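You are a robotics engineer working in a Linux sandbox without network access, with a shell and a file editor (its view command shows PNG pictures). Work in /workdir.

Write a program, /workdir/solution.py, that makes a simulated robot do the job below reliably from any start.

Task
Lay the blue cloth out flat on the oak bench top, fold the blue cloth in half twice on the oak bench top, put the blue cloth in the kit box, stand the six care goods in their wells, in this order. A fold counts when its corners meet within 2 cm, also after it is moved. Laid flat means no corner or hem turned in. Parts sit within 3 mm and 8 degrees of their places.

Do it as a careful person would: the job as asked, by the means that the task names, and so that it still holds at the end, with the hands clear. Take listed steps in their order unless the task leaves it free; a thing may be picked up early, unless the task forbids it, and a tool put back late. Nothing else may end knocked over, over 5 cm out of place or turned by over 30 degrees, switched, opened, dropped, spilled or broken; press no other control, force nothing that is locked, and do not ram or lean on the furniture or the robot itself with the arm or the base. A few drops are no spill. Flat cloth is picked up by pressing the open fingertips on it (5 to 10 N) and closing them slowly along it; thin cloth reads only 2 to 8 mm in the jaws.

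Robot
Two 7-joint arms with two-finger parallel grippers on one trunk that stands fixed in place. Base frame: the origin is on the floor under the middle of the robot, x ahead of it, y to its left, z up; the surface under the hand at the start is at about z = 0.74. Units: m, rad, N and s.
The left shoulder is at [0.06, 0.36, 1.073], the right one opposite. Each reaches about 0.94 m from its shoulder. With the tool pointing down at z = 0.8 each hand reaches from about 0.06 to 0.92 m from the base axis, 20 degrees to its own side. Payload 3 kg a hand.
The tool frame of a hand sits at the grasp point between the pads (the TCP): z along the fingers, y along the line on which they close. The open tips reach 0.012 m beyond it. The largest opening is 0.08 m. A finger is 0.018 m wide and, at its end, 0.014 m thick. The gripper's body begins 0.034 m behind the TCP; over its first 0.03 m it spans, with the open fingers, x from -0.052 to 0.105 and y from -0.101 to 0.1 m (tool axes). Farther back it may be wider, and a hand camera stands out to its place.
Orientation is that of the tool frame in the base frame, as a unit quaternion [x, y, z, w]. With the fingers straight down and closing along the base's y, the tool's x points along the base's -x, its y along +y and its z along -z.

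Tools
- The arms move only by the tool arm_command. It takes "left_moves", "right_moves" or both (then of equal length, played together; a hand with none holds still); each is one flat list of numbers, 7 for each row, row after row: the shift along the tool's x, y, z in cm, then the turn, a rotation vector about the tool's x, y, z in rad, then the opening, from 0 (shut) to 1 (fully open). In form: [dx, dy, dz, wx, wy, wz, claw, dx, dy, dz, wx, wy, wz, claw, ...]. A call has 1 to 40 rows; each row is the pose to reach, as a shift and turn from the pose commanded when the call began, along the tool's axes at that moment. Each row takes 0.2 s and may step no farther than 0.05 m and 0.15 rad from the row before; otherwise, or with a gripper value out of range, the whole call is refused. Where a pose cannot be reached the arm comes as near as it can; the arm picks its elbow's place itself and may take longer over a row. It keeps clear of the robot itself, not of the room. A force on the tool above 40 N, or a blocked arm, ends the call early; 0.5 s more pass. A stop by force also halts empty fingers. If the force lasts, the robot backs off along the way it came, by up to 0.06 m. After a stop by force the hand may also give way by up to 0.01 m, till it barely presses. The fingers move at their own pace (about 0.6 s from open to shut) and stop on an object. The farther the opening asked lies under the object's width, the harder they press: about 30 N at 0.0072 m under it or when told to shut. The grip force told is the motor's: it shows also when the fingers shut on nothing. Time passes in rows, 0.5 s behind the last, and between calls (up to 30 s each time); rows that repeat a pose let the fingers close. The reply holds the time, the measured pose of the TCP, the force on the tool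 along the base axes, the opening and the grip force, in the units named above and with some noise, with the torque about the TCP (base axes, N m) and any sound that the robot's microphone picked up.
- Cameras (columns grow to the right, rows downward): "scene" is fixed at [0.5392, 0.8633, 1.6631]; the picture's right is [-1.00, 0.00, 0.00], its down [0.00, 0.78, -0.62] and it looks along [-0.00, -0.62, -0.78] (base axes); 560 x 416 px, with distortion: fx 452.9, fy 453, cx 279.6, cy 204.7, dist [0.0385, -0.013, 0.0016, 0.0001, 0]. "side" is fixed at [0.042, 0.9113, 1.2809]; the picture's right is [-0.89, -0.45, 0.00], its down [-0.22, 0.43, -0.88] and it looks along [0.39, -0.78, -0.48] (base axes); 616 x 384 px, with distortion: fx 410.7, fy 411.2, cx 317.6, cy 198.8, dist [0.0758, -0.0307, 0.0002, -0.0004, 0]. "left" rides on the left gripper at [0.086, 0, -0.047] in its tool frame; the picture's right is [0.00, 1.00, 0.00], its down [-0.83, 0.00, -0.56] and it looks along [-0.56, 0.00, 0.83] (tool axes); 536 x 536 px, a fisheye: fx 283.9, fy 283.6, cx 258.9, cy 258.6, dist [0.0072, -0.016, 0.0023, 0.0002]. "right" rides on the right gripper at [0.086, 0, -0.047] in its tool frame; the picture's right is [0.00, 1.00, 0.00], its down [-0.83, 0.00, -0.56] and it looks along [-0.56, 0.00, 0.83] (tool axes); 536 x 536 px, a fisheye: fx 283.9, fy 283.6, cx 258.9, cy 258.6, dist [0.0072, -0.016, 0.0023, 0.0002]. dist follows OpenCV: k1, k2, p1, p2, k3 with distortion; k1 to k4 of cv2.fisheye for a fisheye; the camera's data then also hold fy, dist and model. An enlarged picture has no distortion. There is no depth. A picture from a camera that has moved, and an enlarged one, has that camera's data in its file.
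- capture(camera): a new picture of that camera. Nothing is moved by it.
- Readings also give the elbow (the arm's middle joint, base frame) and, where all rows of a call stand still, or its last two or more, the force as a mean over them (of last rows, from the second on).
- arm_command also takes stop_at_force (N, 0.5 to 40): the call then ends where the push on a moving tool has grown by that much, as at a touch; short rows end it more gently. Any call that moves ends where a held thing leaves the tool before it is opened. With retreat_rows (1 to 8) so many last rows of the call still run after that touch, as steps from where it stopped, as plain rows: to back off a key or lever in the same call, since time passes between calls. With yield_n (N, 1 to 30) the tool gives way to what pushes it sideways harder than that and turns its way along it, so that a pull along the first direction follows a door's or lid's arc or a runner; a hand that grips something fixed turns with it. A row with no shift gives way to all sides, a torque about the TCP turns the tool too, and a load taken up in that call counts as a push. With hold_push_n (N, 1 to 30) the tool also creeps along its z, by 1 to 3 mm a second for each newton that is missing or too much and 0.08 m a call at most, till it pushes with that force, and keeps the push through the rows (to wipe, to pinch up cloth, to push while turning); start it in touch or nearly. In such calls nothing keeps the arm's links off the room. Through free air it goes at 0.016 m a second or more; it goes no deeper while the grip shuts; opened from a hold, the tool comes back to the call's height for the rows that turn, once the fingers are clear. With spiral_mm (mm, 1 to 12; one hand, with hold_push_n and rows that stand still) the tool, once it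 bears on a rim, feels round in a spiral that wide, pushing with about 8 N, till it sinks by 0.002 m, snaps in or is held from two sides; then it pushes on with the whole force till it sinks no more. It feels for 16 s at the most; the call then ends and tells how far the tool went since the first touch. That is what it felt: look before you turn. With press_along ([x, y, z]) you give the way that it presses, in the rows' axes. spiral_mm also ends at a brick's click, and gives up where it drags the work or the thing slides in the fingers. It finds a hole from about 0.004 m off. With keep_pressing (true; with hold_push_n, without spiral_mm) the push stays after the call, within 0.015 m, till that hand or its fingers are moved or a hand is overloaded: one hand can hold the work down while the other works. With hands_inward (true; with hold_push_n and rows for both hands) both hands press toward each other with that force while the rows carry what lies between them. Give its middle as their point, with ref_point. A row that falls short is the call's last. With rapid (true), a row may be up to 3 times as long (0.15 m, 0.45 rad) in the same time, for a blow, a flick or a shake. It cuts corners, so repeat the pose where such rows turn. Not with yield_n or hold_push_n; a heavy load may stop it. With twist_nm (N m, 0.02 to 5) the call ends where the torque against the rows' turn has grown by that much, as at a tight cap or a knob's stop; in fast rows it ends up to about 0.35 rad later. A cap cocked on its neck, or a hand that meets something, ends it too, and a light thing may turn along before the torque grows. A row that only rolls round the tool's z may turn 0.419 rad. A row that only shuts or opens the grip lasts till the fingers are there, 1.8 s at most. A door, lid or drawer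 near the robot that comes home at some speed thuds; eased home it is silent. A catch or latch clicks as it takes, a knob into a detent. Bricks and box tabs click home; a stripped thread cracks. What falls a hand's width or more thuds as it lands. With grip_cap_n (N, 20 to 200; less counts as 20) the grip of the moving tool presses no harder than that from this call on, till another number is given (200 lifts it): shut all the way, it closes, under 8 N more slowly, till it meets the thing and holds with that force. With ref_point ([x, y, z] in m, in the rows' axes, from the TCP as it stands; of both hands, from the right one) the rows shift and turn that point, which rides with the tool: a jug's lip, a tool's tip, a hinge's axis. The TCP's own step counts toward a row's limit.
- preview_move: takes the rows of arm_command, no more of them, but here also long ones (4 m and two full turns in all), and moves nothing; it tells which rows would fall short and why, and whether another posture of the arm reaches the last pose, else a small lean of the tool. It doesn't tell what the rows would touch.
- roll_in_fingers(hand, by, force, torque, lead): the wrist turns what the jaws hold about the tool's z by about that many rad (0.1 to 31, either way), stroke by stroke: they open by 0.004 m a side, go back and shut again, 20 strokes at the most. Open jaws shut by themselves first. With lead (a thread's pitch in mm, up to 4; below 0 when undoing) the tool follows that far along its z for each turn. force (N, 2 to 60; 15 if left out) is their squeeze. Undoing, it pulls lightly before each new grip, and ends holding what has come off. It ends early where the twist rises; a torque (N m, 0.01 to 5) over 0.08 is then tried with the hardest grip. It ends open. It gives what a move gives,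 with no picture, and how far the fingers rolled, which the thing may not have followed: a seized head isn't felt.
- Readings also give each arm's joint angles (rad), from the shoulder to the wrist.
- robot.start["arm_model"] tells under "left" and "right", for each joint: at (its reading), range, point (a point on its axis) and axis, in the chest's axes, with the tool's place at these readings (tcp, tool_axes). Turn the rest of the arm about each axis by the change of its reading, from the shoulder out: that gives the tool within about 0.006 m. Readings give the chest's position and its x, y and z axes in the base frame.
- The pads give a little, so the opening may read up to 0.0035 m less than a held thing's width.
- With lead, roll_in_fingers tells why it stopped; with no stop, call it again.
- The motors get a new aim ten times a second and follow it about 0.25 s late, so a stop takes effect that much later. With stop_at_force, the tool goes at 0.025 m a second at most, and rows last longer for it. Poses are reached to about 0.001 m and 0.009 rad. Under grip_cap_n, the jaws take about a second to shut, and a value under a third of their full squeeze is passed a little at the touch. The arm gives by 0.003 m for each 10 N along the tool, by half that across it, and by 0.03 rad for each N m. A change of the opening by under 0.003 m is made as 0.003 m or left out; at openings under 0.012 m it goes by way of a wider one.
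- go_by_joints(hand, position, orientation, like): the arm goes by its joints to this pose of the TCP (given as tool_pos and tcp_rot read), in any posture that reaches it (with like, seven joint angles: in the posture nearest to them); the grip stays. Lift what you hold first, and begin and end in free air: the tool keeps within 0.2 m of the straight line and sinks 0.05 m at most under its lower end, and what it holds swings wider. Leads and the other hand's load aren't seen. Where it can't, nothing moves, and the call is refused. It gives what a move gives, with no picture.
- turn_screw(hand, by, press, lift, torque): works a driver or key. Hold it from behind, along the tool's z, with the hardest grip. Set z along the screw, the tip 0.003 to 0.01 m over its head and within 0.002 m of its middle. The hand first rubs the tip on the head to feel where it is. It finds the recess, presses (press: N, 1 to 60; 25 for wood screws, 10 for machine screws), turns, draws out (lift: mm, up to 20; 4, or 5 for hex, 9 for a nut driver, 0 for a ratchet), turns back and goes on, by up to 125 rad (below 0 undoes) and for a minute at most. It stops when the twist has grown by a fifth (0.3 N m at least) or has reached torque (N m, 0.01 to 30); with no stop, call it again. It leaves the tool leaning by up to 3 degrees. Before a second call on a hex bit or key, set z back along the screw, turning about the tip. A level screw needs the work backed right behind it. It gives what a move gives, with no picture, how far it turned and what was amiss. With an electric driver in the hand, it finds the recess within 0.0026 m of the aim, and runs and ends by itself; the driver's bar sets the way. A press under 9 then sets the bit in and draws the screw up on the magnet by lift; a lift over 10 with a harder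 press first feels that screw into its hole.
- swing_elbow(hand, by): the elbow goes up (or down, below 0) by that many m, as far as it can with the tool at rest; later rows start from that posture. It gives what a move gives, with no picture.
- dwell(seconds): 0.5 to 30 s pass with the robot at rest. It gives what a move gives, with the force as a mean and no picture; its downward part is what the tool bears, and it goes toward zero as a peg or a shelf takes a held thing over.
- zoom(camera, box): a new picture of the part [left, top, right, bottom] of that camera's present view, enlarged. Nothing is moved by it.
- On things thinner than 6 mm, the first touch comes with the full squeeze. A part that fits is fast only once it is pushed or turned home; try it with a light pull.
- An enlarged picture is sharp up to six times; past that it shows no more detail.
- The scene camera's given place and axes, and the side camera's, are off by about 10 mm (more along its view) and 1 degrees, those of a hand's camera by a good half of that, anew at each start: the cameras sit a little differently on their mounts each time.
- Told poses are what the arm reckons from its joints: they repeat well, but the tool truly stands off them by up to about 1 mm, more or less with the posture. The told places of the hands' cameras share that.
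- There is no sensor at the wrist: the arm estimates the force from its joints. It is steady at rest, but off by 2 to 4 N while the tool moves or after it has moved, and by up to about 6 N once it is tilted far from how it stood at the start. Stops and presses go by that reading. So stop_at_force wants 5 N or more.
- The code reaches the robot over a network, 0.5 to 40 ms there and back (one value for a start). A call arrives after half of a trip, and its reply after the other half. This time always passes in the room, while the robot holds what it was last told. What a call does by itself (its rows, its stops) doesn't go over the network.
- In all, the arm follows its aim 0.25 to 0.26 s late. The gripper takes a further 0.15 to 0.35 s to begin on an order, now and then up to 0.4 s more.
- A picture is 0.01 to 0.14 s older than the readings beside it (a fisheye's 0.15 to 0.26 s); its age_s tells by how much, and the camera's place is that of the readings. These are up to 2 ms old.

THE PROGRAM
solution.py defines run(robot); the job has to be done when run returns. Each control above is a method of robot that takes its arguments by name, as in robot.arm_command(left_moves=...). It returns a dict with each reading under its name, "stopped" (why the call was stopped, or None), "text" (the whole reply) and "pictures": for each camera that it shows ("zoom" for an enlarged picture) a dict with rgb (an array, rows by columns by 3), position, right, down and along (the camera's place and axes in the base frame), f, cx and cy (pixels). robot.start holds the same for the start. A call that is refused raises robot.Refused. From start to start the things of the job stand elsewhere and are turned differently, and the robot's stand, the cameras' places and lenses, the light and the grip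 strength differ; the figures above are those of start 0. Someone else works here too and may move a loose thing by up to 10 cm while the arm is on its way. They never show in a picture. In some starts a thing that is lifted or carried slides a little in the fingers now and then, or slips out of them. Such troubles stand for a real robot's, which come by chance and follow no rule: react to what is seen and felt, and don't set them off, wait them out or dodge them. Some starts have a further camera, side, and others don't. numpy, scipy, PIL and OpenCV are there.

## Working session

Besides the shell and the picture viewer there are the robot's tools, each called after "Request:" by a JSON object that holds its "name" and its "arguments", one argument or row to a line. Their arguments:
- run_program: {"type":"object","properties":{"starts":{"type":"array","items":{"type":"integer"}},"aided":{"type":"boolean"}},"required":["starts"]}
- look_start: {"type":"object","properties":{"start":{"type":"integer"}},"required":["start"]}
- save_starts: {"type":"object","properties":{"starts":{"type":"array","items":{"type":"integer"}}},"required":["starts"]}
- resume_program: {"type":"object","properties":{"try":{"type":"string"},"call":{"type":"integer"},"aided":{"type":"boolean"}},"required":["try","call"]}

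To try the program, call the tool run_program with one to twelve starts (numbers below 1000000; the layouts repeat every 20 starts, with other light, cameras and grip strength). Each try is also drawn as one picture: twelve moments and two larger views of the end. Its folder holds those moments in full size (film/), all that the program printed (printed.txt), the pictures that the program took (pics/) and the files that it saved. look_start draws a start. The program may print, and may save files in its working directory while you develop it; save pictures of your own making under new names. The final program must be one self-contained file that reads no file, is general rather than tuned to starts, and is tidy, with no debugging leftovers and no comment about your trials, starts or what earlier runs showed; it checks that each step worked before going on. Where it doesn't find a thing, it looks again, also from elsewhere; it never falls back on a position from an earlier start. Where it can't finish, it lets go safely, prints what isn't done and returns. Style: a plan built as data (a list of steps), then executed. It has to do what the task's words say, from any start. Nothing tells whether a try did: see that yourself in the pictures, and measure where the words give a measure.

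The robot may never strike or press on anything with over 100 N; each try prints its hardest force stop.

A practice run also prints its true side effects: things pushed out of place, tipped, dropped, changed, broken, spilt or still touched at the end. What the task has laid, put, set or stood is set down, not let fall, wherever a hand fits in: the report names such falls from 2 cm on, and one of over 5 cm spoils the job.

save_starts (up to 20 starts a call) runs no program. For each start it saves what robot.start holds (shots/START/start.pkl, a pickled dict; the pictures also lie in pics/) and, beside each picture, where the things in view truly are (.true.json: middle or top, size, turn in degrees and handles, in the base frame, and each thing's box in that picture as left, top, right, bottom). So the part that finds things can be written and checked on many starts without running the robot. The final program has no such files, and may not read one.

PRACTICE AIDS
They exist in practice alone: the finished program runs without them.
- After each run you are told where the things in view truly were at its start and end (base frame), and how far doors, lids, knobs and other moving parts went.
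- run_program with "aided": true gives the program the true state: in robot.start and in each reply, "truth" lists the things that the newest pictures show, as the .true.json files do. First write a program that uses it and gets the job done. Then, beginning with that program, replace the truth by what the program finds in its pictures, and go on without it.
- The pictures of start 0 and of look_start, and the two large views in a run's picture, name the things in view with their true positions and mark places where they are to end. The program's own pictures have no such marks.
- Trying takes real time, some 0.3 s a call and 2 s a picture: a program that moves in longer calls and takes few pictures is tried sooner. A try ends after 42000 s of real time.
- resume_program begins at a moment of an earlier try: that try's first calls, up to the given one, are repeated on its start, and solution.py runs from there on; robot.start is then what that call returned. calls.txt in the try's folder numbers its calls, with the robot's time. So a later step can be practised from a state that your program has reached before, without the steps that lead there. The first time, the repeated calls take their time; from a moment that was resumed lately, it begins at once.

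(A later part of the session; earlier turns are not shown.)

```bash
cd /workdir; cat src/g_cloth.py
```

```text
# ---------------------------------------------------------------- handling the cloth

TOUCH_Z = BENCH_Z + TIP + 0.006     # of the TCP, just short of pressing on the cloth
PINCH_GAP = 0.044
SWINGS = (0, -0.4, 0.4, -0.8, 0.8)


class Cloth:
    """Looks at the cloth, pinches it and lets it go."""

    def __init__(self, arms, room):
        self.arms, self.room = arms, room
        self.shape = None
        self.shunned = []           # hands and places at which a pinch has just failed

    def outline_in(self, view, grain=0.001):
        room = self.room
        low, high = room.edges[[0, 2]] + 0.003, room.edges[[1, 3]] - 0.003
        plan = view.plan(low, high, BENCH_Z + 0.002, grain)
        blue = ((warmth(plan) < -0.02) & (plan[..., 1] > plan[..., 0])).astype(np.uint8)
        box = room.bay + turned([(-0.11, -0.11), (-0.11, 0.11), (0.22, 0.11), (0.22, -0.11)], room.box_heading())
        in_box = cv2.fillConvexPoly(np.zeros_like(blue), np.int32((box - low)[:, ::-1] / grain), 1)
        blue &= (in_box == 0) | (plan[..., 1] > 1.28 * plan[..., 0] + 3)
        found = outlines(cv2.morphologyEx(blue, cv2.MORPH_OPEN, np.ones((3, 3))), low, grain)
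        outline, area = max(found, key=lambda f: f[1], default=(None, 0.0))
        return Shape(outline) if area > 0.004 else None

    def aside(self, hand):
        """Where a hand waits while the other one works on the cloth."""
        x, y = self.room.work
        return Pose(x - 0.08, y + 0.44 * SIDE[hand], 0.98, -SIDE[hand] * np.pi / 2)

    def see(self, around=None):
        """Finds the cloth's outline from above; looks from elsewhere if it is not under the camera."""
        arms, work = self.arms, self.room.work
        for hand in HANDS:
            arms.unwind(hand)
        if around is None:
            around = work if self.shape else work + [0, 0.15]
        for shift in ((0, 0), (0, 0.25), (0, -0.25), (0.15, 0.1), (-0.1, 0.1)):
            hand = "left" if around[1] > work[1] + 0.05 else "right"
            above = view_pose(around - [0, 0.02 * SIDE[hand]], -SIDE[hand] * np.pi / 2, 0.38, 0.45)
            arms.travel({h: within_reach(h, above) if h == hand else self.aside(h) for h in HANDS}, rest=1)
            self.shape = self.outline_in(arms.look(hand))
            if self.shape and norm(self.shape.middle - around) < 0.13:
                return self.shape
            around = self.shape.middle if self.shape else work + shift
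        raise Trouble("the cloth is not to be seen")

    def pinch_poses(self, hand, xy, ridge, gap, swings=(0,)):
        """Poses that pinch up a ridge of about this heading at xy, the plainest first, with their cost."""
        middle, options = middle_yaw(hand, xy), []
        shunned = any(h == hand and norm(xy - place) < 0.01 for h, place in self.shunned)
        for flip, swing, pitch in product((0, np.pi), swings, (0, -0.15, 0.15, -0.3, 0.3, 0.45)):
            pose = pitched(xy, TOUCH_Z, wrap(ridge + flip + swing, middle), pitch, gap)
            if in_reach(hand, pose) and self.room.clearance(pose) > 0.004 and not shunned:
                options.append((0.5 * abs(swing) + abs(pitch) + 0.03 * abs(pose.yaw - middle), pose))
        return sorted(options)

    def pinch_one(self, hand, *spot):
        options = self.pinch_poses(hand, *spot)
        if not options:
            raise Trouble(f"the {hand} hand cannot reach the cloth")
        return {hand: options[0][1]}

    def pinch_pair(self, spots, swings=(0,), turn=0.0):
        """The cost of poses for both hands that leave room between the arms, and the poses (None if there are none)."""
        options = [[(cost, pose, arm_balls(hand, pose)) for cost, pose in self.pinch_poses(hand, *spot, swings)
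                    if abs(pose.yaw + turn - middle_yaw(hand, self.room.work + [0, 0.12 * SIDE[hand]])) < 2.3]
                   for hand, spot in zip(HANDS, spots)]
        for left, right in sorted(product(*options), key=lambda pair: pair[0][0] + pair[1][0]):
            if room_between(left[2], right[2]) > 0.029:
                return left[0] + right[0], dict(left=left[1], right=right[1])
        return np.inf, None

    def come_down(self, poses):
        """Brings the fingertips to just over the cloth, two hands from outside; an idle hand steps aside."""
        if not poses:
            raise Trouble("the hands cannot both reach the cloth")
        arms, middle = self.arms, middle_of(poses)
        self.shunned += [(h, xy_of(p)) for h, p in poses.items()]
        ways = {h: arms.route(h, self.aside(h)) for h in HANDS}
        for hand, pose in poses.items():
            outside, above = (within_reach(hand, shifted(pose, k * (xy_of(pose) - middle), 0.09)) for k in (0.25, 0))
            ways[hand] = arms.route(hand, outside._replace(z=CLEAR_Z)) + [above, pose._replace(z=pose.z + 0.012)]
        arms.go(ways)
        arms.go({h: [p] for h, p in poses.items()}, step=0.012)

    def pinch(self, poses, drifts=None, force=7):
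        """Presses the open fingertips on the cloth and shuts them slowly, drifting so that no hem is strained."""
        arms = self.arms
        self.come_down(poses)
        arms.move({h: [shifted(p, drifts[h] * k if drifts else (0, 0))._replace(gap=p.gap * (1 - k))
                       for k in np.linspace(0, 1, 9)] for h, p in poses.items()}, lead=3, rest=6, hold_push_n=force)
        self.lift(poses, 0.03)
        self.check_hold(poses)

    def gather(self, poses):
        """Pushes up an arch of cloth and shuts the fingers on it once they are off the bench, so that it stays upright."""
        arms = self.arms
        self.come_down(poses)
        arms.move({h: [p] for h, p in poses.items()}, rest=5, hold_push_n=9)
        arms.move({h: [p._replace(z=arms.pose(h).z, gap=gap) for gap in np.linspace(p.gap, 0.028, 4)]
                   for h, p in poses.items()}, lead=2, rest=5, hold_push_n=9)
        self.lift(poses, 0.016, step=0.006, rest=1)
        arms.set_gap(poses, 0.0)
        self.check_hold(poses)

    def lift(self, hands, height, **options):
        self.arms.move({h: [shifted(self.arms.pose(h), (0, 0), height)] for h in hands}, **options)

    def check_hold(self, hands):
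        log('hold',{h:self.arms.gap(h) for h in hands})
        if min(map(self.arms.gap, hands)) < 0.0007:
            raise Trouble("the cloth is not in the fingers")
        self.shunned = []

    def press_and_slide(self, slides, gap):
        """Presses lightly on the cloth while the hands slide and the fingers open to this gap; then lifts them."""
        arms = self.arms
        poses = {h: arms.pose(h) for h in slides}
        arms.move({h: [shifted(p, slides[h] * k)._replace(gap=p.gap + (gap - p.gap) * k) for k in np.linspace(0, 1, 6)]
                   for h, p in poses.items()}, lead=3, rest=2, hold_push_n=5)
        self.rise(slides)
        self.shunned = []

    def rise(self, hands):
        self.arms.go({h: [within_reach(h, shifted(self.arms.pose(h), (0, 0), 0.08))] for h in hands}, step=0.025)

    def carry(self, poses, stations, width=None):
        """The ways of one hand, or of two as a pair, through stations (middle, height over the bench, turn so far)."""
        ways = {hand: [] for hand in poses}
        for (middle, height, turn), (hand, pose) in product(stations, poses.items()):
            offset = xy_of(pose) - middle_of(poses)
            xy = middle + turned(offset * width / 2 / norm(offset) if width else offset, turn)
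            moved = Pose(*xy, BENCH_Z + height, pose.yaw + turn, *turned(pose[4:6], turn), 0.0)
            ways[hand].append(within_reach(hand, moved))
        return ways

    def let_go(self):
        """Lowers the cloth if it hangs from a hand, opens the fingers and takes the hands away."""
        arms = self.arms
        holding = [h for h in HANDS if arms.asked_gap[h] == 0 and arms.gap(h) > 0.0007]
        if holding:
            arms.move({h: [within_reach(h, arms.pose(h)._replace(z=min(arms.pose(h).z, BENCH_Z + 0.05)))] for h in holding})
            arms.set_gap(holding, 0.04)
        arms.part_hands()


def middle_of(poses):
    return np.mean([xy_of(pose) for pose in poses.values()], axis=0)


# ---------------------------------------------------------------- spreading the cloth

class Spreader:
    """Works on the cloth until it lies flat."""

    def __init__(self, cloth):
        self.cloth, self.arms, self.room = cloth, cloth.arms, cloth.room
        self.strokes = 0            # along the diagonals, since it was last laid down
        self.stroked = None         # the direction of the last one
        self.was_blunt = False

    def spread(self, rounds=30):
        self.strokes = 0
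        for done in range(rounds):
            shape = self.cloth.see()
            report(done,shape)
            if self.strokes >= 2 and shape.is_flat(0.011 + 0.0005 * done):
                return
            try:
                self.improve(shape)
            except Trouble as trouble:
                print("while spreading the cloth:", trouble)
                log('TROUBLE',trouble)
                self.cloth.let_go()
        raise Trouble("the cloth does not lie flat")

    def improve(self, shape):
        """Smooths a nearly square cloth; else hangs it by two corners, turning it over if a tip stays tucked under."""
        poses, over = None, False
        if shape.is_nearly_square():
            worst = max(shape.tips(), key=lambda tip: tip.short)
            blunt = worst.short > BLUNT
            if worst.short < 0.016 and self.strokes < (2 if blunt else 4) and shape.shows_four_corners():
                self.strokes += 1
                log('SMOOTH')
                return self.smooth(shape)
            over = blunt and (self.strokes > 0 or self.was_blunt)
            self.was_blunt = blunt and not over
            hem = sorted(shape.corners, key=lambda v: v.xy[0] * (worst.xy[0] - shape.centre[0]))[:2]
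            poses = self.cloth.pinch_pair([spot_at(v) for v in sorted(hem, key=lambda v: -v.xy[1])], SWINGS)[1]
        self.strokes = 0
        poses = poses or self.best_pair(shape)
        log('LAY' if poses else 'TOW',over,[np.array(p[:4]) for p in (poses or {}).values()])
        return self.stretch_and_lay(shape, poses, over) if poses else self.tow(shape)

    def best_pair(self, shape):
        """The poses for the two vertices that are most worth holding, or None."""
        pairs = [(pair_merit(shape, a, b), a, b) for a, b in permutations(shape.vertices, 2)
                 if norm(a.xy - b.xy) > 0.13 and abs(wrap(heading(a.xy - b.xy) - np.pi / 2)) < 1.45]
        best = (max((pair[0] for pair in pairs), default=0) - 1.5, None)
        for merit, a, b in sorted(pairs, key=lambda pair: -pair[0]):
            if merit < best[0]:
                break
            spots = [spot_at(a), spot_at(b)]
            turn = wrap(np.pi / 2 - heading(spots[0][0] - spots[1][0]))
            cost, poses = self.cloth.pinch_pair(spots, SWINGS, turn)
            best = max(best, (merit - 0.5 * cost - 0.2 * abs(turn), poses), key=lambda option: option[0])
        return best[1]

    def tow(self, shape):
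        """Drags the cloth to the work square; from the box's side, or if it is there already, it goes through the air."""
        cloth, way = self.cloth, self.room.work - shape.middle
        hand = "right" if way[1] > 0.12 else "left"
        aloft = hand == "right" or norm(way) < 0.05
        ahead = shape.points[np.argmax((shape.points - shape.middle) @ way
                                       - 3 * np.abs(cross(shape.points - shape.middle, way)))]
        share = 0.7 if aloft or shape.area > 0.4 * CLOTH_SIDE ** 2 else 0.1
        xy = shape.middle + share * (ahead - shape.middle)
        poses = cloth.pinch_one(hand, xy, heading(way), 0.05, (0, -0.5, 0.5, -1.0, 1.0))
        cloth.pinch(poses)
        if aloft:
            stations = [(xy, 0.30, 0), (self.room.work + [0.13, 0], 0.28, 0), (self.room.work - [0.13, 0], 0.03, 0)]
        else:
            stations = [(xy + way, 0.045, 0), (xy + way, 0.03, 0)]
        self.arms.go(cloth.carry(poses, stations))
        self.arms.set_gap([hand], 0.05)

    def stretch_and_lay(self, shape, poses, over):
        """Hangs the cloth from both hands, draws it taut and lays it down behind them, the other way up if `over`."""
        arms, cloth = self.arms, self.cloth
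        across = xy_of(poses["left"]) - xy_of(poses["right"])
        turn = wrap(np.pi / 2 - heading(across))
        way = np.array([np.sign(cross(across, shape.middle - middle_of(poses))) * (-1 if over else 1), 0])
        give = {h: SIDE[h] * PINCH_GAP / 2 * abs(cross(unit(p.yaw), across)) / norm(across) for h, p in poses.items()}
        cloth.pinch(poses, {h: -give[h] * across / norm(across) * (norm(across) > 0.2) for h in HANDS})
        middle, end = middle_of(poses), self.room.work + way * (CLOTH_SIDE / 2 - 0.03)
        start = end - 0.33 * way + [0, 0.02]
        arms.go(cloth.carry(poses, [(middle + (start - middle) * k ** 2, 0.10 + 0.21 * k ** 0.5, turn * k)
                                    for k in np.linspace(0.1, 1, 5)], arms.span()))
        arms.move(cloth.carry(poses, [(start, 0.31, turn)], 0.35), step=0.005, stop_at_force=6)
        log('stretched',round(arms.span(),3))
        end[1] += max(0.0, arms.span() - 0.25) * 0.7
        slope = ((0, 0.29), (0.35, 0.235), (0.92, 0.035), (1, 0.03 if over else TOUCH_Z - BENCH_Z))
        arms.go(cloth.carry(poses, [(start + (end - start) * k, height, turn) for k, height in slope], arms.span()),
                step=0.035)
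        if over:
            arms.set_gap(HANDS, PINCH_GAP)
            cloth.rise(HANDS)
        else:
            cloth.press_and_slide({h: 0.015 * way + [0, give[h]] for h in HANDS}, PINCH_GAP)

    def smooth(self, shape):
        """Strokes two opposite tips outward, presses them down and draws their diagonal straight."""
        diagonals = [sorted((corner.xy for corner in shape.corners[i::2]), key=lambda xy: -xy[1]) for i in (0, 1)]
        if self.strokes == 1:
            left, right = min(diagonals, key=lambda d: norm(d[0] - d[1]))
        else:
            left, right = min(diagonals, key=lambda d: abs((d[0] - d[1]) @ self.stroked))
        outward = self.stroked = unit(heading(left - right))
        poses = self.cloth.pinch_pair([(left - 0.05 * outward, heading(outward), 0.0),
                                       (right + 0.05 * outward, heading(outward), 0.0)], SWINGS)[1]
        self.cloth.come_down(poses)
        self.arms.go({h: [shifted(p, SIDE[h] * outward * reach, -0.002) for reach in (0, 0.029)]
                      for h, p in poses.items()}, step=0.008)
        slack = max(CLOTH_SIDE * np.sqrt(2) - norm(left - right), 0.0)
        self.cloth.press_and_slide({h: SIDE[h] * outward * (slack / 2 + 0.003) for h in HANDS}, 0.0)


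def spot_at(vertex):
    """Where to pinch a vertex of the outline, the heading of the ridge, and the opening."""
    inset = np.clip(0.027 / np.tan(vertex.angle / 2), 0.02, 0.035)
    return vertex.xy + inset * unit(vertex.inward), vertex.inward, PINCH_GAP


# ---------------------------------------------------------------- folding the cloth and putting it away

class Folder:
    """Folds the flat cloth twice and draws it into the box."""

    def __init__(self, cloth):
        self.cloth, self.arms, self.room = cloth, cloth.arms, cloth.room

    def hang_and_lay(self, poses, ridge, end, way, sweep, drop=0.0):
        """Lifts the cloth by the ridge until both halves hang, and lays them down together, the fold leading."""
        arms, cloth = self.arms, self.cloth
        turn = wrap(heading(way) + np.pi / 2 - ridge, 0, np.pi)
        start = end - way * (sweep + 0.13)
        arms.go(cloth.carry(poses, [(middle_of(poses), 0.17, 0), (start, 0.17, turn)]), step=0.025, rest=2)
        cloth.check_hold(poses)
        hang(arms,poses,start,way)
        arms.go(cloth.carry(poses, [(start, 0.16-drop, turn), (end - 0.13 * way, 0.105, turn),
                                    (end - 0.015 * way, 0.03, turn), (end, 0.021, turn)]), step=0.025)
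        if drop:
            arms.set_gap(poses, 0.03)
            arms.go({h: [shifted(arms.pose(h), way * 0.03, 0.02)] for h in poses}, step=0.02)
        else: arms.set_gap(poses, 0.02)
        cloth.rise(poses)

    def fold_first(self):
        cloth = self.cloth
        centre, lines = cloth.shape.middle_lines()
        line = max(lines, key=lambda line: abs(line[1]))
        line = line * np.sign(line[1]) * (1 - 0.044 / norm(line))
        poses = cloth.pinch_pair([(centre + SIDE[h] * line / 2, heading(line), FULL_GAP if V.get('gather') else PINCH_GAP) for h in HANDS])[1]
        (cloth.gather if V.get('gather') else cloth.pinch)(poses)
        self.hang_and_lay(poses, heading(line), self.room.work - [0.085, 0], unit(np.pi), 0.13, 0 if V.get('gather') else .01)
        shape = cloth.see(); report('f1',shape)
        if not shape.is_oblong(CLOTH_SIDE / 2, CLOTH_SIDE, 0.012):
            raise Trouble("the halves do not lie on each other")

    def fold_second(self):
        cloth, bay = self.cloth, self.room.bay
        centre, lines = cloth.shape.middle_lines()
        ridge = heading(min(lines, key=norm))
        poses = cloth.pinch_one("left", centre, ridge, FULL_GAP)
        cloth.gather(poses)
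        end = np.array([bay[0], max(bay[1] + BAY_SIDE / 2 + 0.08, 0.0)])
        self.hang_and_lay(poses, ridge, end, unit(-np.pi / 2), 0.16)
        shape = cloth.see(end + [0, 0.06]); report('f2',shape)
        if not shape.is_oblong(CLOTH_SIDE / 2, CLOTH_SIDE / 2, 0.012):
            raise Trouble("the quarters do not lie on each other")

    def stow(self, deep=0.022, gap=0.034):
        """Scoops up the pack's fold with the right hand and draws the pack over the rim into the box."""
        arms, cloth, room = self.arms, self.cloth, self.room
        shape = cloth.shape
        room.look_at_box()
        into = unit(room.box_heading())
        a, b = sorted((corner.xy for corner in shape.corners), key=lambda xy: xy @ into)[2:]
        way = unit(wrap(heading(a - b) + np.pi / 2, heading(into), np.pi))
        edge = shape.points[np.abs(cross(shape.points - (a + b) / 2, way)) < 0.01]
        xy = (a + b) / 2 + way * (((edge - (a + b) / 2) @ way).max() - deep + gap / 2)
        turn = wrap(heading(into) - heading(way))
        stations = [(xy + 0.015 * way, 0.055, 0)] + [
            (room.bay + into * along, height, turn)
            for along, height in ((-0.11, 0.067), (-0.02, 0.067), (0.045, 0.028), (0.062, 0.023))]
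        options = [(min(room.goods_clearance(p) for p in cloth.carry({"right": pose}, stations)["right"]), cost, pose)
                   for cost, pose in cloth.pinch_poses("right", xy, heading(way) + np.pi / 2, gap)]
        if not options:
            raise Trouble("the right hand cannot reach the pack")
        pose = min(options, key=lambda option: option[1] - 50 * min(option[0], 0.015))[2]
        poses = {"right": shifted(pose, (0, 0), 0.004)}
        cloth.pinch(poses, {"right": -way * gap / 2}, force=6)
        arms.go(cloth.carry(poses, stations), step=0.02)
        arms.set_gap(poses, 0.024)
        cloth.rise(poses)
        self.check_stowed()

    def check_stowed(self):
        room = self.room
        room.look_at_box()
        shape = self.cloth.see(room.bay); report('box',shape)
        if np.abs(turned(shape.points - room.bay, -room.box_heading())).max() > BAY_SIDE / 2:
            raise Trouble("the cloth is not inside the box")
        if not shape.is_oblong(CLOTH_SIDE / 2, CLOTH_SIDE / 2, 0.014):
            raise Trouble("the cloth has not stayed folded")
```

```bash
cd /workdir; cat src/d_shape.py src/e_room.py src/h_plan.py
```

```text
# ---------------------------------------------------------------- the cloth's outline

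CLOTH_SIDE = 0.285
BLUNT = 0.0095                  # a corner that falls this short is turned in
STEP = 0.002                    # between the points of an outline

# inward: heading of the bisector; squareness: near 1 for a right angle with straight legs
Vertex = namedtuple("Vertex", "index xy inward angle squareness")
# xy: where two hems would meet; short: how far before that the cloth ends
Tip = namedtuple("Tip", "xy outward short")


def cross(a, b):
    return a[..., 0] * b[..., 1] - a[..., 1] * b[..., 0]


class Shape:
    """The outline of the cloth from above, counter-clockwise."""

    def __init__(self, outline):
        ring = np.vstack([outline, outline[:1]])
        run = np.r_[0, np.cumsum(norm(np.diff(ring, axis=0)))]
        points = np.array([np.interp(np.arange(0, run[-1], STEP), run, column) for column in ring.T]).T
        area = cross(points, np.roll(points, -1, 0)).sum() / 2
        self.points, self.area = points[::int(np.sign(area))], abs(area)
        moments = cv2.moments(np.float32(self.points))
        self.middle = np.array([moments["m10"], moments["m01"]]) / moments["m00"]
        self.frame = frame = cv2.boxPoints(cv2.minAreaRect(np.float32(self.points * 1000))) / 1000
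        self.centre = frame.mean(0)
        self.sides = sorted((frame[1] - frame[0], frame[2] - frame[1]), key=norm)
        self.missing = norm(frame[:, None] - self.points).min(1).max()      # of the worst corner of the frame
        self.vertices = self.find_vertices()
        self.corners = [max(self.vertices, key=lambda v: v.xy @ (corner - self.centre), default=None) for corner in frame]

    def stretch(self, first, last):
        return self.points[np.arange(first, last + 1) % len(self.points)]

    def find_vertices(self, leg=14):
        ahead, behind = (np.roll(self.points, k, 0) - self.points for k in (-leg, leg))
        angle = np.arctan2(cross(ahead, behind), (ahead * behind).sum(1)) % (2 * np.pi)
        sharpest = np.min([np.roll(angle, k) for k in range(-leg, leg + 1)], axis=0)
        vertices = []
        for i in np.flatnonzero((angle == sharpest) & (angle < 2.4)):
            legs = [self.stretch(i + 2, i + 25), self.stretch(i - 25, i - 2)[::-1]]
            opening = (heading(legs[1][-1] - legs[1][0]) - heading(legs[0][-1] - legs[0][0])) % (2 * np.pi)
            squareness = np.exp(-((opening - np.pi / 2) / 0.35) ** 2 - (max(map(bulge, legs)) / 0.005) ** 2)
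            vertices.append(Vertex(i, self.points[i], heading(ahead[i]) + angle[i] / 2, angle[i], squareness))
        return vertices

    def bulge_between(self, a, b):
        """How far the outline strays from the straight line between two vertices, on the nearer way round."""
        i, j = sorted((a.index, b.index))
        return min(bulge(self.stretch(i, j)), bulge(self.stretch(j, i + len(self.points))))

    def spans(self, apart):
        """The lengths between corners that are so many apart: 1 for the hems, 2 for the diagonals."""
        places = np.array([corner.xy for corner in self.corners])
        return norm(places - np.roll(places, -apart, 0))

    def is_nearly_square(self):
        return self.area > 0.84 * CLOTH_SIDE ** 2 and self.missing < 0.04 and norm(self.sides[1]) < CLOTH_SIDE + 0.03

    def tip_at(self, corner):
        """Extends the two hems near a corner of the frame until they meet."""
        outward = unit(heading(corner - self.centre))
        near = self.points[np.abs(norm(self.points - corner) - 0.075) < 0.03]
        hems = [near[side * cross(near - corner, outward) > 0] for side in (1, -1)]
        (p, u), (q, v) = ((hem.mean(0), np.linalg.svd(hem - hem.mean(0))[2][0]) for hem in hems)
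        meet = p + u * cross(q - p, v) / cross(u, v)
        return Tip(meet, outward, float(((meet - self.points) @ outward).min()))

    def tips(self):
        return [self.tip_at(corner) for corner in self.frame]

    def shows_four_corners(self):
        return (self.area > 0.62 * CLOTH_SIDE ** 2 and len(self.vertices) >= 4 and self.spans(1).min() > 0.17
                and all(corner.angle < 2.0 for corner in self.corners))

    def middle_lines(self):
        """The middle of the four corners, and the two lines that join the middles of opposite hems."""
        places = np.array([corner.xy for corner in self.corners])
        middles = (places + np.roll(places, -1, 0)) / 2
        return places.mean(0), middles[:2] - middles[2:]

    def is_flat(self, slack):
        """Whether all four tips show, and no hem or diagonal is short by more than this."""
        return (self.is_nearly_square() and self.shows_four_corners() and max(tip.short for tip in self.tips()) < BLUNT
                and self.spans(1).min() > CLOTH_SIDE - slack and self.spans(2).min() > np.sqrt(2) * (CLOTH_SIDE - slack)
                and self.area > 0.93 * CLOTH_SIDE ** 2)

    def is_oblong(self, short, long, within):
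        """Whether it fills a rectangle of this size out to its corners."""
        size = norm(np.array(self.sides))
        return bool(len(self.vertices) >= 4 and np.abs(size - [short, long]).max() < within
                    and self.missing < within + 0.004 and self.area > (size[0] - within) * (size[1] - within))


def bulge(points):
    chord = points[-1] - points[0]
    return np.abs(cross(points - points[0], chord)).max() / max(norm(chord), 1e-6)


def pair_merit(shape, a, b):
    """How likely two vertices are the ends of one hem."""
    length = norm(a.xy - b.xy)
    hem = np.exp(-(shape.bulge_between(a, b) / 0.025) ** 2 - ((length - CLOTH_SIDE + 0.005) / 0.03) ** 2)
    pointed = sum(min(2.4 - vertex.angle, 0.8) for vertex in (a, b))
    return a.squareness + b.squareness + 2 * hem + 0.5 * pointed + 2 * (1 - abs(length / CLOTH_SIDE - 1))

# ---------------------------------------------------------------- what is where

BAY_FROM_WELLS = 0.145          # from the middle of the wells to the middle of the cloth's compartment
BAY_SIDE = 0.182
BOX_TOP_Z = 0.766


class Room:
    """The bench, the box, the goods and the bystanders, as last seen."""

    def __init__(self, arms):
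        self.arms = arms
        self.edges = None           # near x, far x, right y, left y
        self.wells = {}             # good -> place of its well
        self.bay = None             # middle of the cloth's compartment
        self.goods = {}             # good -> place
        self.seated = set()
        self.bystanders = np.zeros((0, 4))
        self.work = None            # middle of the square on which the cloth is worked

    def survey(self):
        """Looks over the bench with both hands, and calibrates their cameras on its edges."""
        arms = self.arms
        views = {h: [arms.look(h)] for h in HANDS}
        for x, y, yaw, height in ((0.54, 0.30, 0.0, 0.42), (0.62, 0.24, np.pi / 2, 0.29), (0.53, 0.26, np.pi, 0.39)):
            arms.travel({h: view_pose(h, (x, y * SIDE[h]), -SIDE[h] * yaw, height) for h in HANDS}, rest=1)
            for h in HANDS:
                views[h].append(arms.look(h))
        arms.mount, self.edges = calibrate(views)
        arms.walls = (self.edges[1] + 0.005, self.edges[2] - 0.005)
        views = views["left"] + views["right"]
        low, high = self.edges[[0, 2]], self.edges[[1, 3]]
        wells = max((find_wells(view, low, high, 0.001) for view in views[4:]), key=len)
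        if len(wells) < 4:
            raise Trouble("the wells are not in view")
        self.measure_box(np.median(wells[:, :2], axis=0))
        self.look_for_goods(views)
        self.bystanders = self.find_bystanders(views)
        left_of_box = self.bay[1] + BAY_SIDE / 2 + 0.055 + CLOTH_SIDE / 2
        self.work = np.array([max(self.edges[0] + 0.04 + CLOTH_SIDE / 2, 0.55), max(left_of_box, 0.08)])

    def measure_box(self, around):
        """Looks at the wells from several sides, which also refines the right camera's mount."""
        arms, views, sightings = self.arms, [], []
        for yaw, back in ((np.pi, 0.0), (np.pi / 2, 0.0), (0.0, 0.0), (0.0, 0.07), (np.pi / 4, 0.02), (2.3, 0.04)):
            arms.travel({"left": parked("left"), "right": pitched(around - back * unit(yaw), 0.91, yaw, 0)}, rest=1)
            view = arms.look("right")
            wells = find_wells(view, around - 0.22, around + 0.22)
            if len(wells) == len(GOODS):
                around = wells[:, :2].mean(0)
                views.append(view)
                sightings.append(wells)
            if len(views) == 4:
                break
        else:
            raise Trouble("the six wells were not seen from several sides")
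        arms.mount["right"], places = refine_mount(views, sightings, arms.mount["right"])
        self.wells = dict(zip(sorted(GOODS, key=lambda good: good.width), places))
        across = np.linalg.svd(places - places.mean(0))[2][1]
        bays = places.mean(0) + BAY_FROM_WELLS * np.array([across, -across])
        colours = sum(warmth(view.sample(view.colour, at_height(bays[None], BENCH_Z))[0]) for view in views)
        self.bay = bays[np.argmin(colours)]

    def find_bystanders(self, views, grain=0.005):
        """Posts round whatever hides the oak from every view, besides the cloth, the box and the goods."""
        low, high = self.edges[[0, 2]] + 0.02, self.edges[[1, 3]] - 0.02
        plans = np.array([view.plan(low, high, BENCH_Z, grain) for view in views])
        oak = (warmth(plans) > 0.12) & (warmth(plans) < 0.42)
        blue = (warmth(plans) < -0.12) & (plans[..., 1] > plans[..., 0])
        disc = cv2.getStructuringElement(cv2.MORPH_ELLIPSE, (9, 9))
        cloth = cv2.dilate((~oak.any(0) & (blue.sum(0) > 1)).astype(np.uint8), disc)
        hidden = cv2.morphologyEx((~oak.any(0) & (cloth == 0)).astype(np.uint8), cv2.MORPH_OPEN, disc)
        known = np.array([self.bay, self.wells_middle(), *self.goods.values()])
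        rims = [rim[::2] for rim, _ in outlines(hidden, low, grain) if norm(rim.mean(0) - known).min() > 0.08]
        return np.array([[*xy, 0.006, BENCH_Z + 0.10] for rim in rims for xy in rim]).reshape(-1, 4)

    def wells_middle(self):
        return np.mean(list(self.wells.values()), axis=0)

    def box_heading(self):
        return heading(self.wells_middle() - self.bay)

    def follow_box(self, view, least=1):
        """Moves the box, as remembered, onto the empty wells in this view. Returns how far, or None if too few show."""
        seen = find_wells(view, self.wells_middle() - 0.2, self.wells_middle() + 0.2)
        empty = [good for good in GOODS if good not in self.seated]
        known = np.array([self.wells[good] for good in empty]).reshape(-1, 2)
        alike = np.abs(seen[:, 2:] - [good.width + WELL_PLAY for good in empty]) < 0.003
        options = []
        for (i, k), turn in product(np.argwhere(alike), np.arange(-0.6, 0.61, 0.02)):
            moved = turned(known - known[k], turn) + seen[i, :2]
            near = alike * np.maximum(0.005 - norm(seen[:, None, :2] - moved), 0)
            options.append((near.sum() - 0.01 * norm(moved - known).mean(), turn, np.argwhere(near > 0).tolist()))
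        _, turn, pairs = max(options, default=(0, 0, []))
        if len(pairs) < least:
            return None
        now, before = (places[index, :2] for places, index in zip((seen, known), np.transpose(pairs)))

        def follow(xy):
            return turned(xy - before.mean(0), turn) + now.mean(0)

        self.bay = follow(self.bay)
        self.wells = {good: follow(xy) for good, xy in self.wells.items()}
        self.wells.update({empty[k]: seen[i, :2] for i, k in pairs})
        self.goods.update({good: self.wells[good] for good in self.seated})
        return norm(now - before).max()

    def look_at_box(self):
        """Finds the box again while its wells are empty."""
        for yaw, height in ((np.pi / 2, 0.26), (0.0, 0.36), (np.pi, 0.36)):
            view = self.arms.look_from("right", view_pose("right", self.wells_middle(), yaw, height))
            if self.follow_box(view, least=4) is not None:
                return
        raise Trouble("the box is not to be seen")

    def look_for_goods(self, views, goods=GOODS):
        """Updates the places of the goods that these views show; returns those that they don't."""
        found = {good: find_good(views, good, self.edges) for good in goods}
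        self.goods.update({good: xy for good, xy in found.items() if xy is not None})
        return [good for good, xy in found.items() if xy is None]

    def overview(self, good):
        """Looks for the loose goods from high up, and from elsewhere too, until this one has been seen."""
        near, (_, y) = self.edges[0], self.wells_middle()
        for xy, yaw in (((max(near + 0.22, 0.5), y + 0.05), 0.0), ((near + 0.25, y + 0.3), 0.0),
                        ((near + 0.3, y - 0.05), np.pi), ((near + 0.15, y + 0.1), np.pi / 2)):
            view = self.arms.look_from("right", view_pose("right", xy, yaw, 0.37, 0.4), {"left": parked("left")})
            if good not in self.look_for_goods([view], [g for g in GOODS if g not in self.seated]):
                return
        raise Trouble(f"the {good.name} is not to be seen")

    def floors_at(self, xy):
        """The heights on which a good may rest about there."""
        along, across = turned(xy - self.bay, -self.box_heading())
        if abs(across) > 0.10 or not -0.10 < along < 0.21:
            return [BENCH_Z]
        return [WELL_FLOOR_Z, INSERT_Z if along > BAY_SIDE / 2 else BENCH_Z + 0.012]

    def posts(self, but=None):
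        """Everything that stands on the bench, as upright posts."""
        rows = [[*xy, good.width / 2, BENCH_Z + good.height + 0.004 * (good in self.seated)]
                for good, xy in self.goods.items() if good != but]
        for u, v in product(np.arange(-0.09, 0.201, 0.01), np.arange(-0.09, 0.091, 0.01)):
            rim = max(-u, abs(v), u - 0.11) > 0.085
            if rim or u > 0.085:
                rows.append([*(self.bay + turned((u, v), self.box_heading())), 0.006, BOX_TOP_Z if rim else INSERT_Z])
        return np.concatenate([rows, self.bystanders])

    def clearance(self, pose, but=None):
        posts = self.posts(but)
        return clearance(pose, posts[norm(posts[:, :2] - xy_of(pose)) < 0.16], self.arms.walls)

    def goods_clearance(self, pose):
        posts = self.posts()
        return clearance(pose, posts[posts[:, 3] > BOX_TOP_Z], self.arms.walls)

    def in_cloths_way(self, xy):
        """Whether a good there would stand on the work square, or between it and the box."""
        return xy[1] > self.work[1] - 0.26 or (abs(xy[0] - self.bay[0]) < 0.12 and xy[1] > self.bay[1] - 0.09)



# ---------------------------------------------------------------- the plan

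# undo: how to let go after a failure; back: how many steps earlier to begin again; vital: later steps depend on it
Step = namedtuple("Step", "name action undo tries back vital", defaults=(3, 0, True))


def make_plan(arms):
    room = Room(arms)
    goods, cloth = Goods(arms, room), Cloth(arms, room)
    spreader, folder = Spreader(cloth), Folder(cloth)
    return [
        Step("look over the bench", room.survey, arms.part_hands),
        *[Step(f"get the {good.name} out of the cloth's way", partial(goods.clear_away, good), goods.let_go,
               tries=5, vital=False) for good in GOODS],
        Step("lay the cloth out flat", spreader.spread, cloth.let_go, tries=2),
        Step("fold the cloth in half", folder.fold_first, cloth.let_go, tries=5, back=1),
        Step("fold the cloth in half again", folder.fold_second, cloth.let_go, tries=4, back=2),
        Step("put the cloth in the kit box", folder.stow, cloth.let_go, tries=3, back=3),
        *[Step(f"stand the {good.name} in its well", partial(goods.stand_in_well, good), goods.let_go,
               tries=6, vital=False) for good in GOODS],
        Step("check the box", goods.check_all, goods.let_go, vital=False),
    ]


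def execute(plan):
    """Takes the steps in their order, repeating those that fail. Returns the names of those not done."""
    failures, skipped, index = Counter(), [], 0
    while index < len(plan):
        step = plan[index]
        log('STEP',step.name,'call',_N[0]); TAG[0]='see_'+'-'.join(step.name.split()[:3:2]+step.name.split()[-1:])
        try:
            step.action()
            index += 1
        except Trouble as trouble:
            print(f"could not {step.name}: {trouble}")
            log('FAILED',trouble)
            with suppress(Trouble):
                step.undo()
            failures[index] += 1
            if failures[index] < step.tries and not (step.back and V.get('once')):
                index -= step.back
            elif step.vital and not V.get('once'):
                break
            else:
                skipped.append(step)
                index += 1
    return [step.name for step in skipped + plan[index:]]


def run(robot):
    arms = Arms(robot)
    left_undone = execute(make_plan(arms))
    with suppress(Trouble):
        arms.travel({hand: parked(hand) for hand in HANDS})
    print("not done: " + "; ".join(left_undone) if left_undone else "the job is done")
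```

```bash
cd /workdir; cat src/f_goods.py
```

```text
# ---------------------------------------------------------------- handling the goods

HOVER_Z = 0.88
PITCHES = (0, -0.1, -0.2, -0.32, -0.45, -0.56, 0.15, 0.3, 0.45, 0.56)
YAWS = np.arange(-2.5, 2.51, 0.2)       # from the middle of the wrist's range

# span: of the good between the fingers; height: of the TCP over the floor; across: from the yaw to a lying good's axis
Hold = namedtuple("Hold", "good span height pitch across", defaults=(None,))


def standing_holds(good):
    """On the body, yet high enough for the fingertips to clear the box."""
    return [Hold(good, good.width, max(0.035, good.height - 0.030) + 0.007 * abs(pitch), pitch) for pitch in PITCHES]


def lying_holds(good):
    """By the sides, or by the ends."""
    return [Hold(good, good.height if quarter % 2 else good.width, max(good.width / 2, 0.0145) + 0.004 * abs(pitch),
                 pitch, quarter * np.pi / 2) for quarter, pitch in product(range(4), (0, -0.2, 0.2, -0.4))]


def raising_holds(good):
    """A slanting hold on a lying good, and the same hold once the good stands: the hand leans as far as it can."""
    height = min(good.width / 2 + 0.009, 0.025)
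    lying = np.arctan2(0.034, 0.052) + np.arcsin((height - 0.0015) / np.hypot(0.034, 0.052))
    upright = np.pi / 2 - lying - 0.05
    from_foot = max(0.105 * np.sin(upright) - 0.034 * np.cos(upright) + 0.003, 0.035)
    return Hold(good, good.width, height, -lying, 0.0), Hold(good, good.width, from_foot, upright)


def pose_for(hold, xy, floor, yaw):
    yaw = wrap(yaw, middle_yaw("right", xy))
    return pitched(xy, floor + hold.height, yaw, hold.pitch, min(hold.span + 0.016, FULL_GAP))


class Goods:
    """Picks the care goods up with the right hand and sets them down again."""

    def __init__(self, arms, room):
        self.arms, self.room = arms, room
        self.hold = None            # how the last good was gripped

    def best_pose(self, options, xy, floor):
        """Of these holds and yaws at xy, the roomiest and plainest: its pose, the hold and the room."""
        middle, posts = middle_yaw("right", xy), self.room.posts(but=options[0][0].good)
        posts = posts[(norm(posts[:, :2] - xy) < 0.16) & (np.abs(posts[:, 3] - floor) > 0.001)]
        rated = []
        for hold, yaw in options:
            pose = pose_for(hold, xy, floor, yaw)
            if all(in_reach("right", pose._replace(z=z)) for z in (pose.z, CLEAR_Z)):
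                free = clearance(pose, posts, self.arms.walls)
                cost = 0.012 * abs(hold.pitch) + 0.001 * abs(pose.yaw - middle + 0.6) + 0.2 * hold.span
                rated.append((min(free, 0.012) - cost - (free < 0.001), pose, hold, free))
        if not rated:
            raise Trouble(f"no pose reaches the {options[0][0].good.name}")
        return max(rated, key=lambda option: option[0])[1:]

    def any_yaw(self, holds, xy, floor):
        return self.best_pose(list(product(holds, middle_yaw("right", xy) + YAWS)), xy, floor)

    def sight_pose(self, pose):
        """A hovering pose, as the given one is turned, with the camera as nearly over it as can be."""
        hover = pose._replace(z=HOVER_Z)
        ahead = 0.13 * np.tan(max(pitch_of(pose) - 0.1, 0.0))
        offset = rotation_of(hover).apply(CAMERA_ON_TOOL)[:2] + ahead * unit(pose.yaw)
        for share in (1.0, 0.7, 0.4):
            moved = shifted(hover, -share * offset)
            if in_reach("right", moved) and clearance(moved, self.room.bystanders, self.arms.walls) > 0.015:
                return moved
        return hover

    def find(self, good):
        """Looks at the good from close by, aslant and from above, and tells how it stands or lies."""
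        arms, room = self.arms, self.room
        for _ in range(3):
            room.overview(good)
            pose, *_ = self.any_yaw(standing_holds(good), room.goods[good], max(room.floors_at(room.goods[good])))
            arms.travel({"right": pose._replace(z=CLEAR_Z)}, rest=1)
            aslant = arms.look("right")
            if room.look_for_goods([aslant], [good]) or norm(room.goods[good] - xy_of(pose)) > 0.03:
                continue
            arms.go({"right": [self.sight_pose(shifted(pose, room.goods[good] - xy_of(pose)))]}, rest=1)
            placement = locate([aslant, arms.look("right")], good, room.goods[good], room.floors_at(room.goods[good]))
            found(good,placement)
            if placement.fit > 0.3:
                room.goods[good] = middle_of_good(good, placement)[:2]
                return placement
        raise Trouble(f"the {good.name} was not where it had been seen")

    def hover_over(self, good, placement, pose):
        """Brings the open fingers just over the good; returns the pose, moved to where the good is seen from there."""
        arms = self.arms
        over = placement.foot[2] + (good.height if stands(placement) else good.width / 2) + TIP + 0.014
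        arms.go({"right": arms.route("right", pose._replace(z=over))[int(arms.pose("right").z < CLEAR_Z):]}, rest=1)
        silhouettes = [Silhouette(arms.look("right"), good, middle_of_good(good, placement))]
        seen = fit_level(silhouettes, placement)
        found(good,seen)
        if seen.fit < 0.6 * placement.fit or norm(seen.foot - placement.foot) > 0.01:
            raise Trouble(f"the {good.name} was not where it had been seen")
        return shifted(pose, (seen.foot - placement.foot)[:2] * 0.7)

    def grip(self, placement, pose, hold):
        arms = self.arms
        pose = self.hover_over(hold.good, placement, pose)
        if stands(placement):
            arms.go({"right": [pose]}, step=0.012, rest=1)
        elif self.lower(pose, arms.pose("right").z) > 0.006:
            raise Trouble(f"the fingers do not fit round the {hold.good.name}")
        else:
            arms.move({"right": [pose._replace(z=max(pose.z, arms.pose("right").z + 0.001))]})
        arms.set_gap(["right"], 0.0)
        self.hold = hold
        self.check_hold()
        arms.go({"right": [arms.pose("right")._replace(z=CLEAR_Z)]}, step=0.03)
        self.check_hold()

    def pick(self, good, placement):
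        """Picks the good up as it stands or lies."""
        middle = middle_of_good(good, placement)
        if stands(placement):
            pose, hold, free = self.any_yaw(standing_holds(good), middle[:2], placement.foot[2])
        else:
            floor = middle[2] - good.width / 2 if len(self.room.floors_at(middle[:2])) > 1 else BENCH_Z
            options = [(hold, heading(placement.axis) - hold.across) for hold in lying_holds(good)]
            pose, hold, free = self.best_pose(options, middle[:2], floor)
        log('pick',good.name,np.array(pose[2:6]),hold[1:],'free',free)
        if free < (0.001 if stands(placement) else -0.004):
            raise Trouble(f"there is no room round the {good.name}")
        self.grip(placement, pose, hold)

    def is_holding(self):
        arms = self.arms
        return self.hold and arms.asked_gap["right"] == 0 and -0.007 < arms.gap("right") - self.hold.span < 0.004

    def check_hold(self):
        if not self.is_holding():
            raise Trouble(f"the {self.hold.good.name} is not in the fingers")

    def lower(self, pose, from_z):
        """Lowers the hand towards the pose until something touches; returns how high above the pose that was."""
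        arms = self.arms
        arms.go({"right": [pose._replace(z=from_z)]}, rest=1)
        arms.go({"right": [pose._replace(z=from_z)]})
        arms.move({"right": [pose._replace(z=pose.z - 0.001)]}, step=0.0025, rest=1, stop_at_force=6)
        return arms.pose("right").z - pose.z

    def release(self):
        arms, hold = self.arms, self.hold
        pose = arms.pose("right")._replace(gap=min(hold.span + 0.016, FULL_GAP))
        if self.room.clearance(pose, but=hold.good) < 0.003:
            pose = pose._replace(gap=hold.span + 0.009)
        arms.set_gap(["right"], pose.gap)
        arms.go({"right": [pose._replace(z=pose.z + 0.04)]}, step=0.015)
        arms.go({"right": [pose._replace(z=CLEAR_Z)]})
        self.room.goods[hold.good] = xy_of(pose)

    def set_down(self, pose):
        """Carries the held good there, lowers it onto the bench and lets go."""
        pose = pose._replace(z=pose.z - 0.002, gap=0.0)
        self.arms.travel({"right": pose._replace(z=CLEAR_Z)})
        self.check_hold()
        self.lower(pose, pose.z + 0.03)
        self.check_hold()
        self.release()

    def set_aside(self):
        """Sets the held good down beside the box, out of the cloth's way."""
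        room = self.room
        spots = np.array(list(product(np.arange(room.edges[0] + 0.05, room.edges[1] - 0.12, 0.01),
                                      np.arange(room.edges[2] + 0.13, room.bay[1] + 0.02, 0.01))))
        xy = self.freest(spots[norm(spots - room.bay) > 0.15])
        self.set_down(self.any_yaw([self.hold], xy, BENCH_Z)[0])

    def freest(self, spots):
        """Of these spots, one in easy reach and with room round it."""
        room = self.room
        spots = spots[np.abs(norm(spots - SHOULDER["right"][:2]) - 0.55) < 0.19]
        posts = room.posts(but=self.hold.good)
        free = (norm(spots[:, None] - posts[:, :2]) - posts[:, 2] + 0.04 * (posts[:, 3] <= BOX_TOP_Z)).min(1)
        return spots[np.argmax(np.minimum(free, 0.10) + 0.3 * np.minimum(spots[:, 0] - room.edges[0], 0.10)
                               + 0.1 * np.minimum(norm(spots - room.bay), 0.22)
                               - 0.02 * norm(spots - room.wells[self.hold.good]))]

    def open_spot(self):
        """A free spot where the cloth was worked, and the heading from the shoulder to it."""
        xy = self.freest(self.room.work + np.array(list(product(np.arange(-0.06, 0.13, 0.03), (-0.06, 0, 0.06)))))
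        return xy, heading(xy - SHOULDER["right"][:2])

    def raise_up(self, good, placement):
        """Stands a fallen good up; if it does not lie right for that, only lays it down so that it does."""
        lying, upright = raising_holds(good)
        xy = (placement.foot + upright.height * placement.axis)[:2]
        pose = pose_for(lying, xy, BENCH_Z, heading(placement.axis))
        outward = unit(heading(xy - SHOULDER["right"][:2]))
        if (all(in_reach("right", pose._replace(z=z)) for z in (pose.z, CLEAR_Z))
                and placement.axis[:2] @ outward < -0.5 and self.room.clearance(pose, but=good) > 0.001):
            log('RAISE',np.array(pose))
            self.grip(placement, pose, lying)
            self.hold = upright
            xy, way = self.open_spot()
            self.set_down(self.best_pose([(upright, way + turn) for turn in (0, -0.4, 0.4)], xy, BENCH_Z)[0])
        else:
            log('LAYOUT')
            self.pick(good, placement)
            xy, way = self.open_spot()
            options = [(self.hold, way + np.pi + turn - self.hold.across) for turn in (-0.3, -0.6)]
            self.set_down(self.best_pose(options, xy, BENCH_Z)[0])

    def aim_at_well(self, good):
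        """Looks at the well and at the good in the fingers; returns the pose that seats the good."""
        arms, room = self.arms, self.room
        for attempt in range(4):
            pose = self.any_yaw([self.hold], room.wells[good], WELL_FLOOR_Z)[0]._replace(gap=0.0)
            arms.travel({"right": self.sight_pose(pose)._replace(z=CLEAR_Z + 0.08 * (attempt % 2))}, rest=1)
            self.check_hold()
            view, foot = arms.look("right"), arms.pose("right")[:3] - self.hold.height * UP
            moved, held = room.follow_box(view), fit_slide(view, good, foot)
            log('well',good.name,moved,np.array(pose[3:6]),'slide',(held.foot-foot)[2]*1000,'fit',held.fit)
            if held.fit < 0.55:
                raise Trouble(f"the {good.name} has shifted in the fingers")
            if moved is not None and moved < 0.01 and attempt % 2 == 0:
                return shifted(pose, room.wells[good] - xy_of(pose), max(foot[2] - held.foot[2] - 0.003, 0.0))
        raise Trouble(f"the well of the {good.name} is not to be seen")

    def seat(self, good):
        """Stands the held good in its well."""
        arms = self.arms
        pose = self.aim_at_well(good)
        if self.room.clearance(pose._replace(gap=good.width + 0.009), but=good) < 0.0005:
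            raise Trouble(f"there is no room round the well of the {good.name}")
        arms.go({"right": [pose._replace(z=CLEAR_Z)]})
        short = self.lower(pose._replace(z=pose.z - 0.001), pose.z + INSERT_Z - WELL_FLOOR_Z + 0.025)
        self.check_hold()
        if short > 0.010:
            down = rotation_of(arms.pose("right")).inv().apply(-UP)
            arms.move({"right": [arms.pose("right")]}, rest=1, hold_push_n=10, spiral_mm=4,
                      press_along=[float(v) for v in down])
            short = arms.pose("right").z - pose.z
        log('seat',good.name,'short',short*1000,'off',(xy_of(arms.pose('right'))-xy_of(pose))*1000)
        if short > 0.012:
            raise Trouble(f"the {good.name} did not go into its well")
        self.release()
        self.room.seated.add(good)

    def clear_away(self, good):
        """Sets the good aside if it is in the cloth's way."""
        room = self.room
        if good not in room.goods or self.hold and self.hold.good == good:
            room.overview(good)
        if room.in_cloths_way(room.goods[good]):
            self.pick(good, self.find(good))
            self.set_aside()

    def stand_in_well(self, good):
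        room = self.room
        for _ in range(5):
            if good in room.seated:
                return
            placement = self.find(good)
            if not stands(placement):
                self.raise_up(good, placement)
            elif norm(room.goods[good] - room.wells[good]) < 0.007:
                room.seated.add(good)
            else:
                self.pick(good, placement)
                return self.seat(good)
        raise Trouble(f"the {good.name} does not stay upright")

    def check_all(self):
        """Looks into the box once more, from two sides: no well may be empty and no good elsewhere."""
        room = self.room
        middle = room.wells_middle()
        views = [self.arms.look_from("right", view_pose("right", middle + [shift, 0], 0.0, 0.28)) for shift in (0, -0.14)]
        empty = find_wells(views[0], middle - 0.12, middle + 0.12)[:, :2]
        for good in GOODS:
            xy = find_good(views, good, room.edges)
            log('check',good.name,None if xy is None else np.round((xy-room.wells[good])*1000),len(empty))
            if (norm(empty - room.wells[good]) < 0.01).any() or xy is not None and norm(xy - room.wells[good]) > 0.03:
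                room.seated.discard(good)
        if len(room.seated) < len(GOODS):
            raise Trouble("not every good stands in its well")

    def let_go(self):
        """Rises, and sets a held good down on the bench: beside the box, else wherever the hand is."""
        arms = self.arms
        arms.move({"right": [arms.pose("right")._replace(z=max(arms.pose("right").z, CLEAR_Z))]}, step=0.03)
        if self.is_holding():
            with suppress(Trouble):
                self.set_aside()
        if self.is_holding():
            self.lower(arms.pose("right")._replace(z=BENCH_Z + self.hold.height), CLEAR_Z)
            self.release()
```

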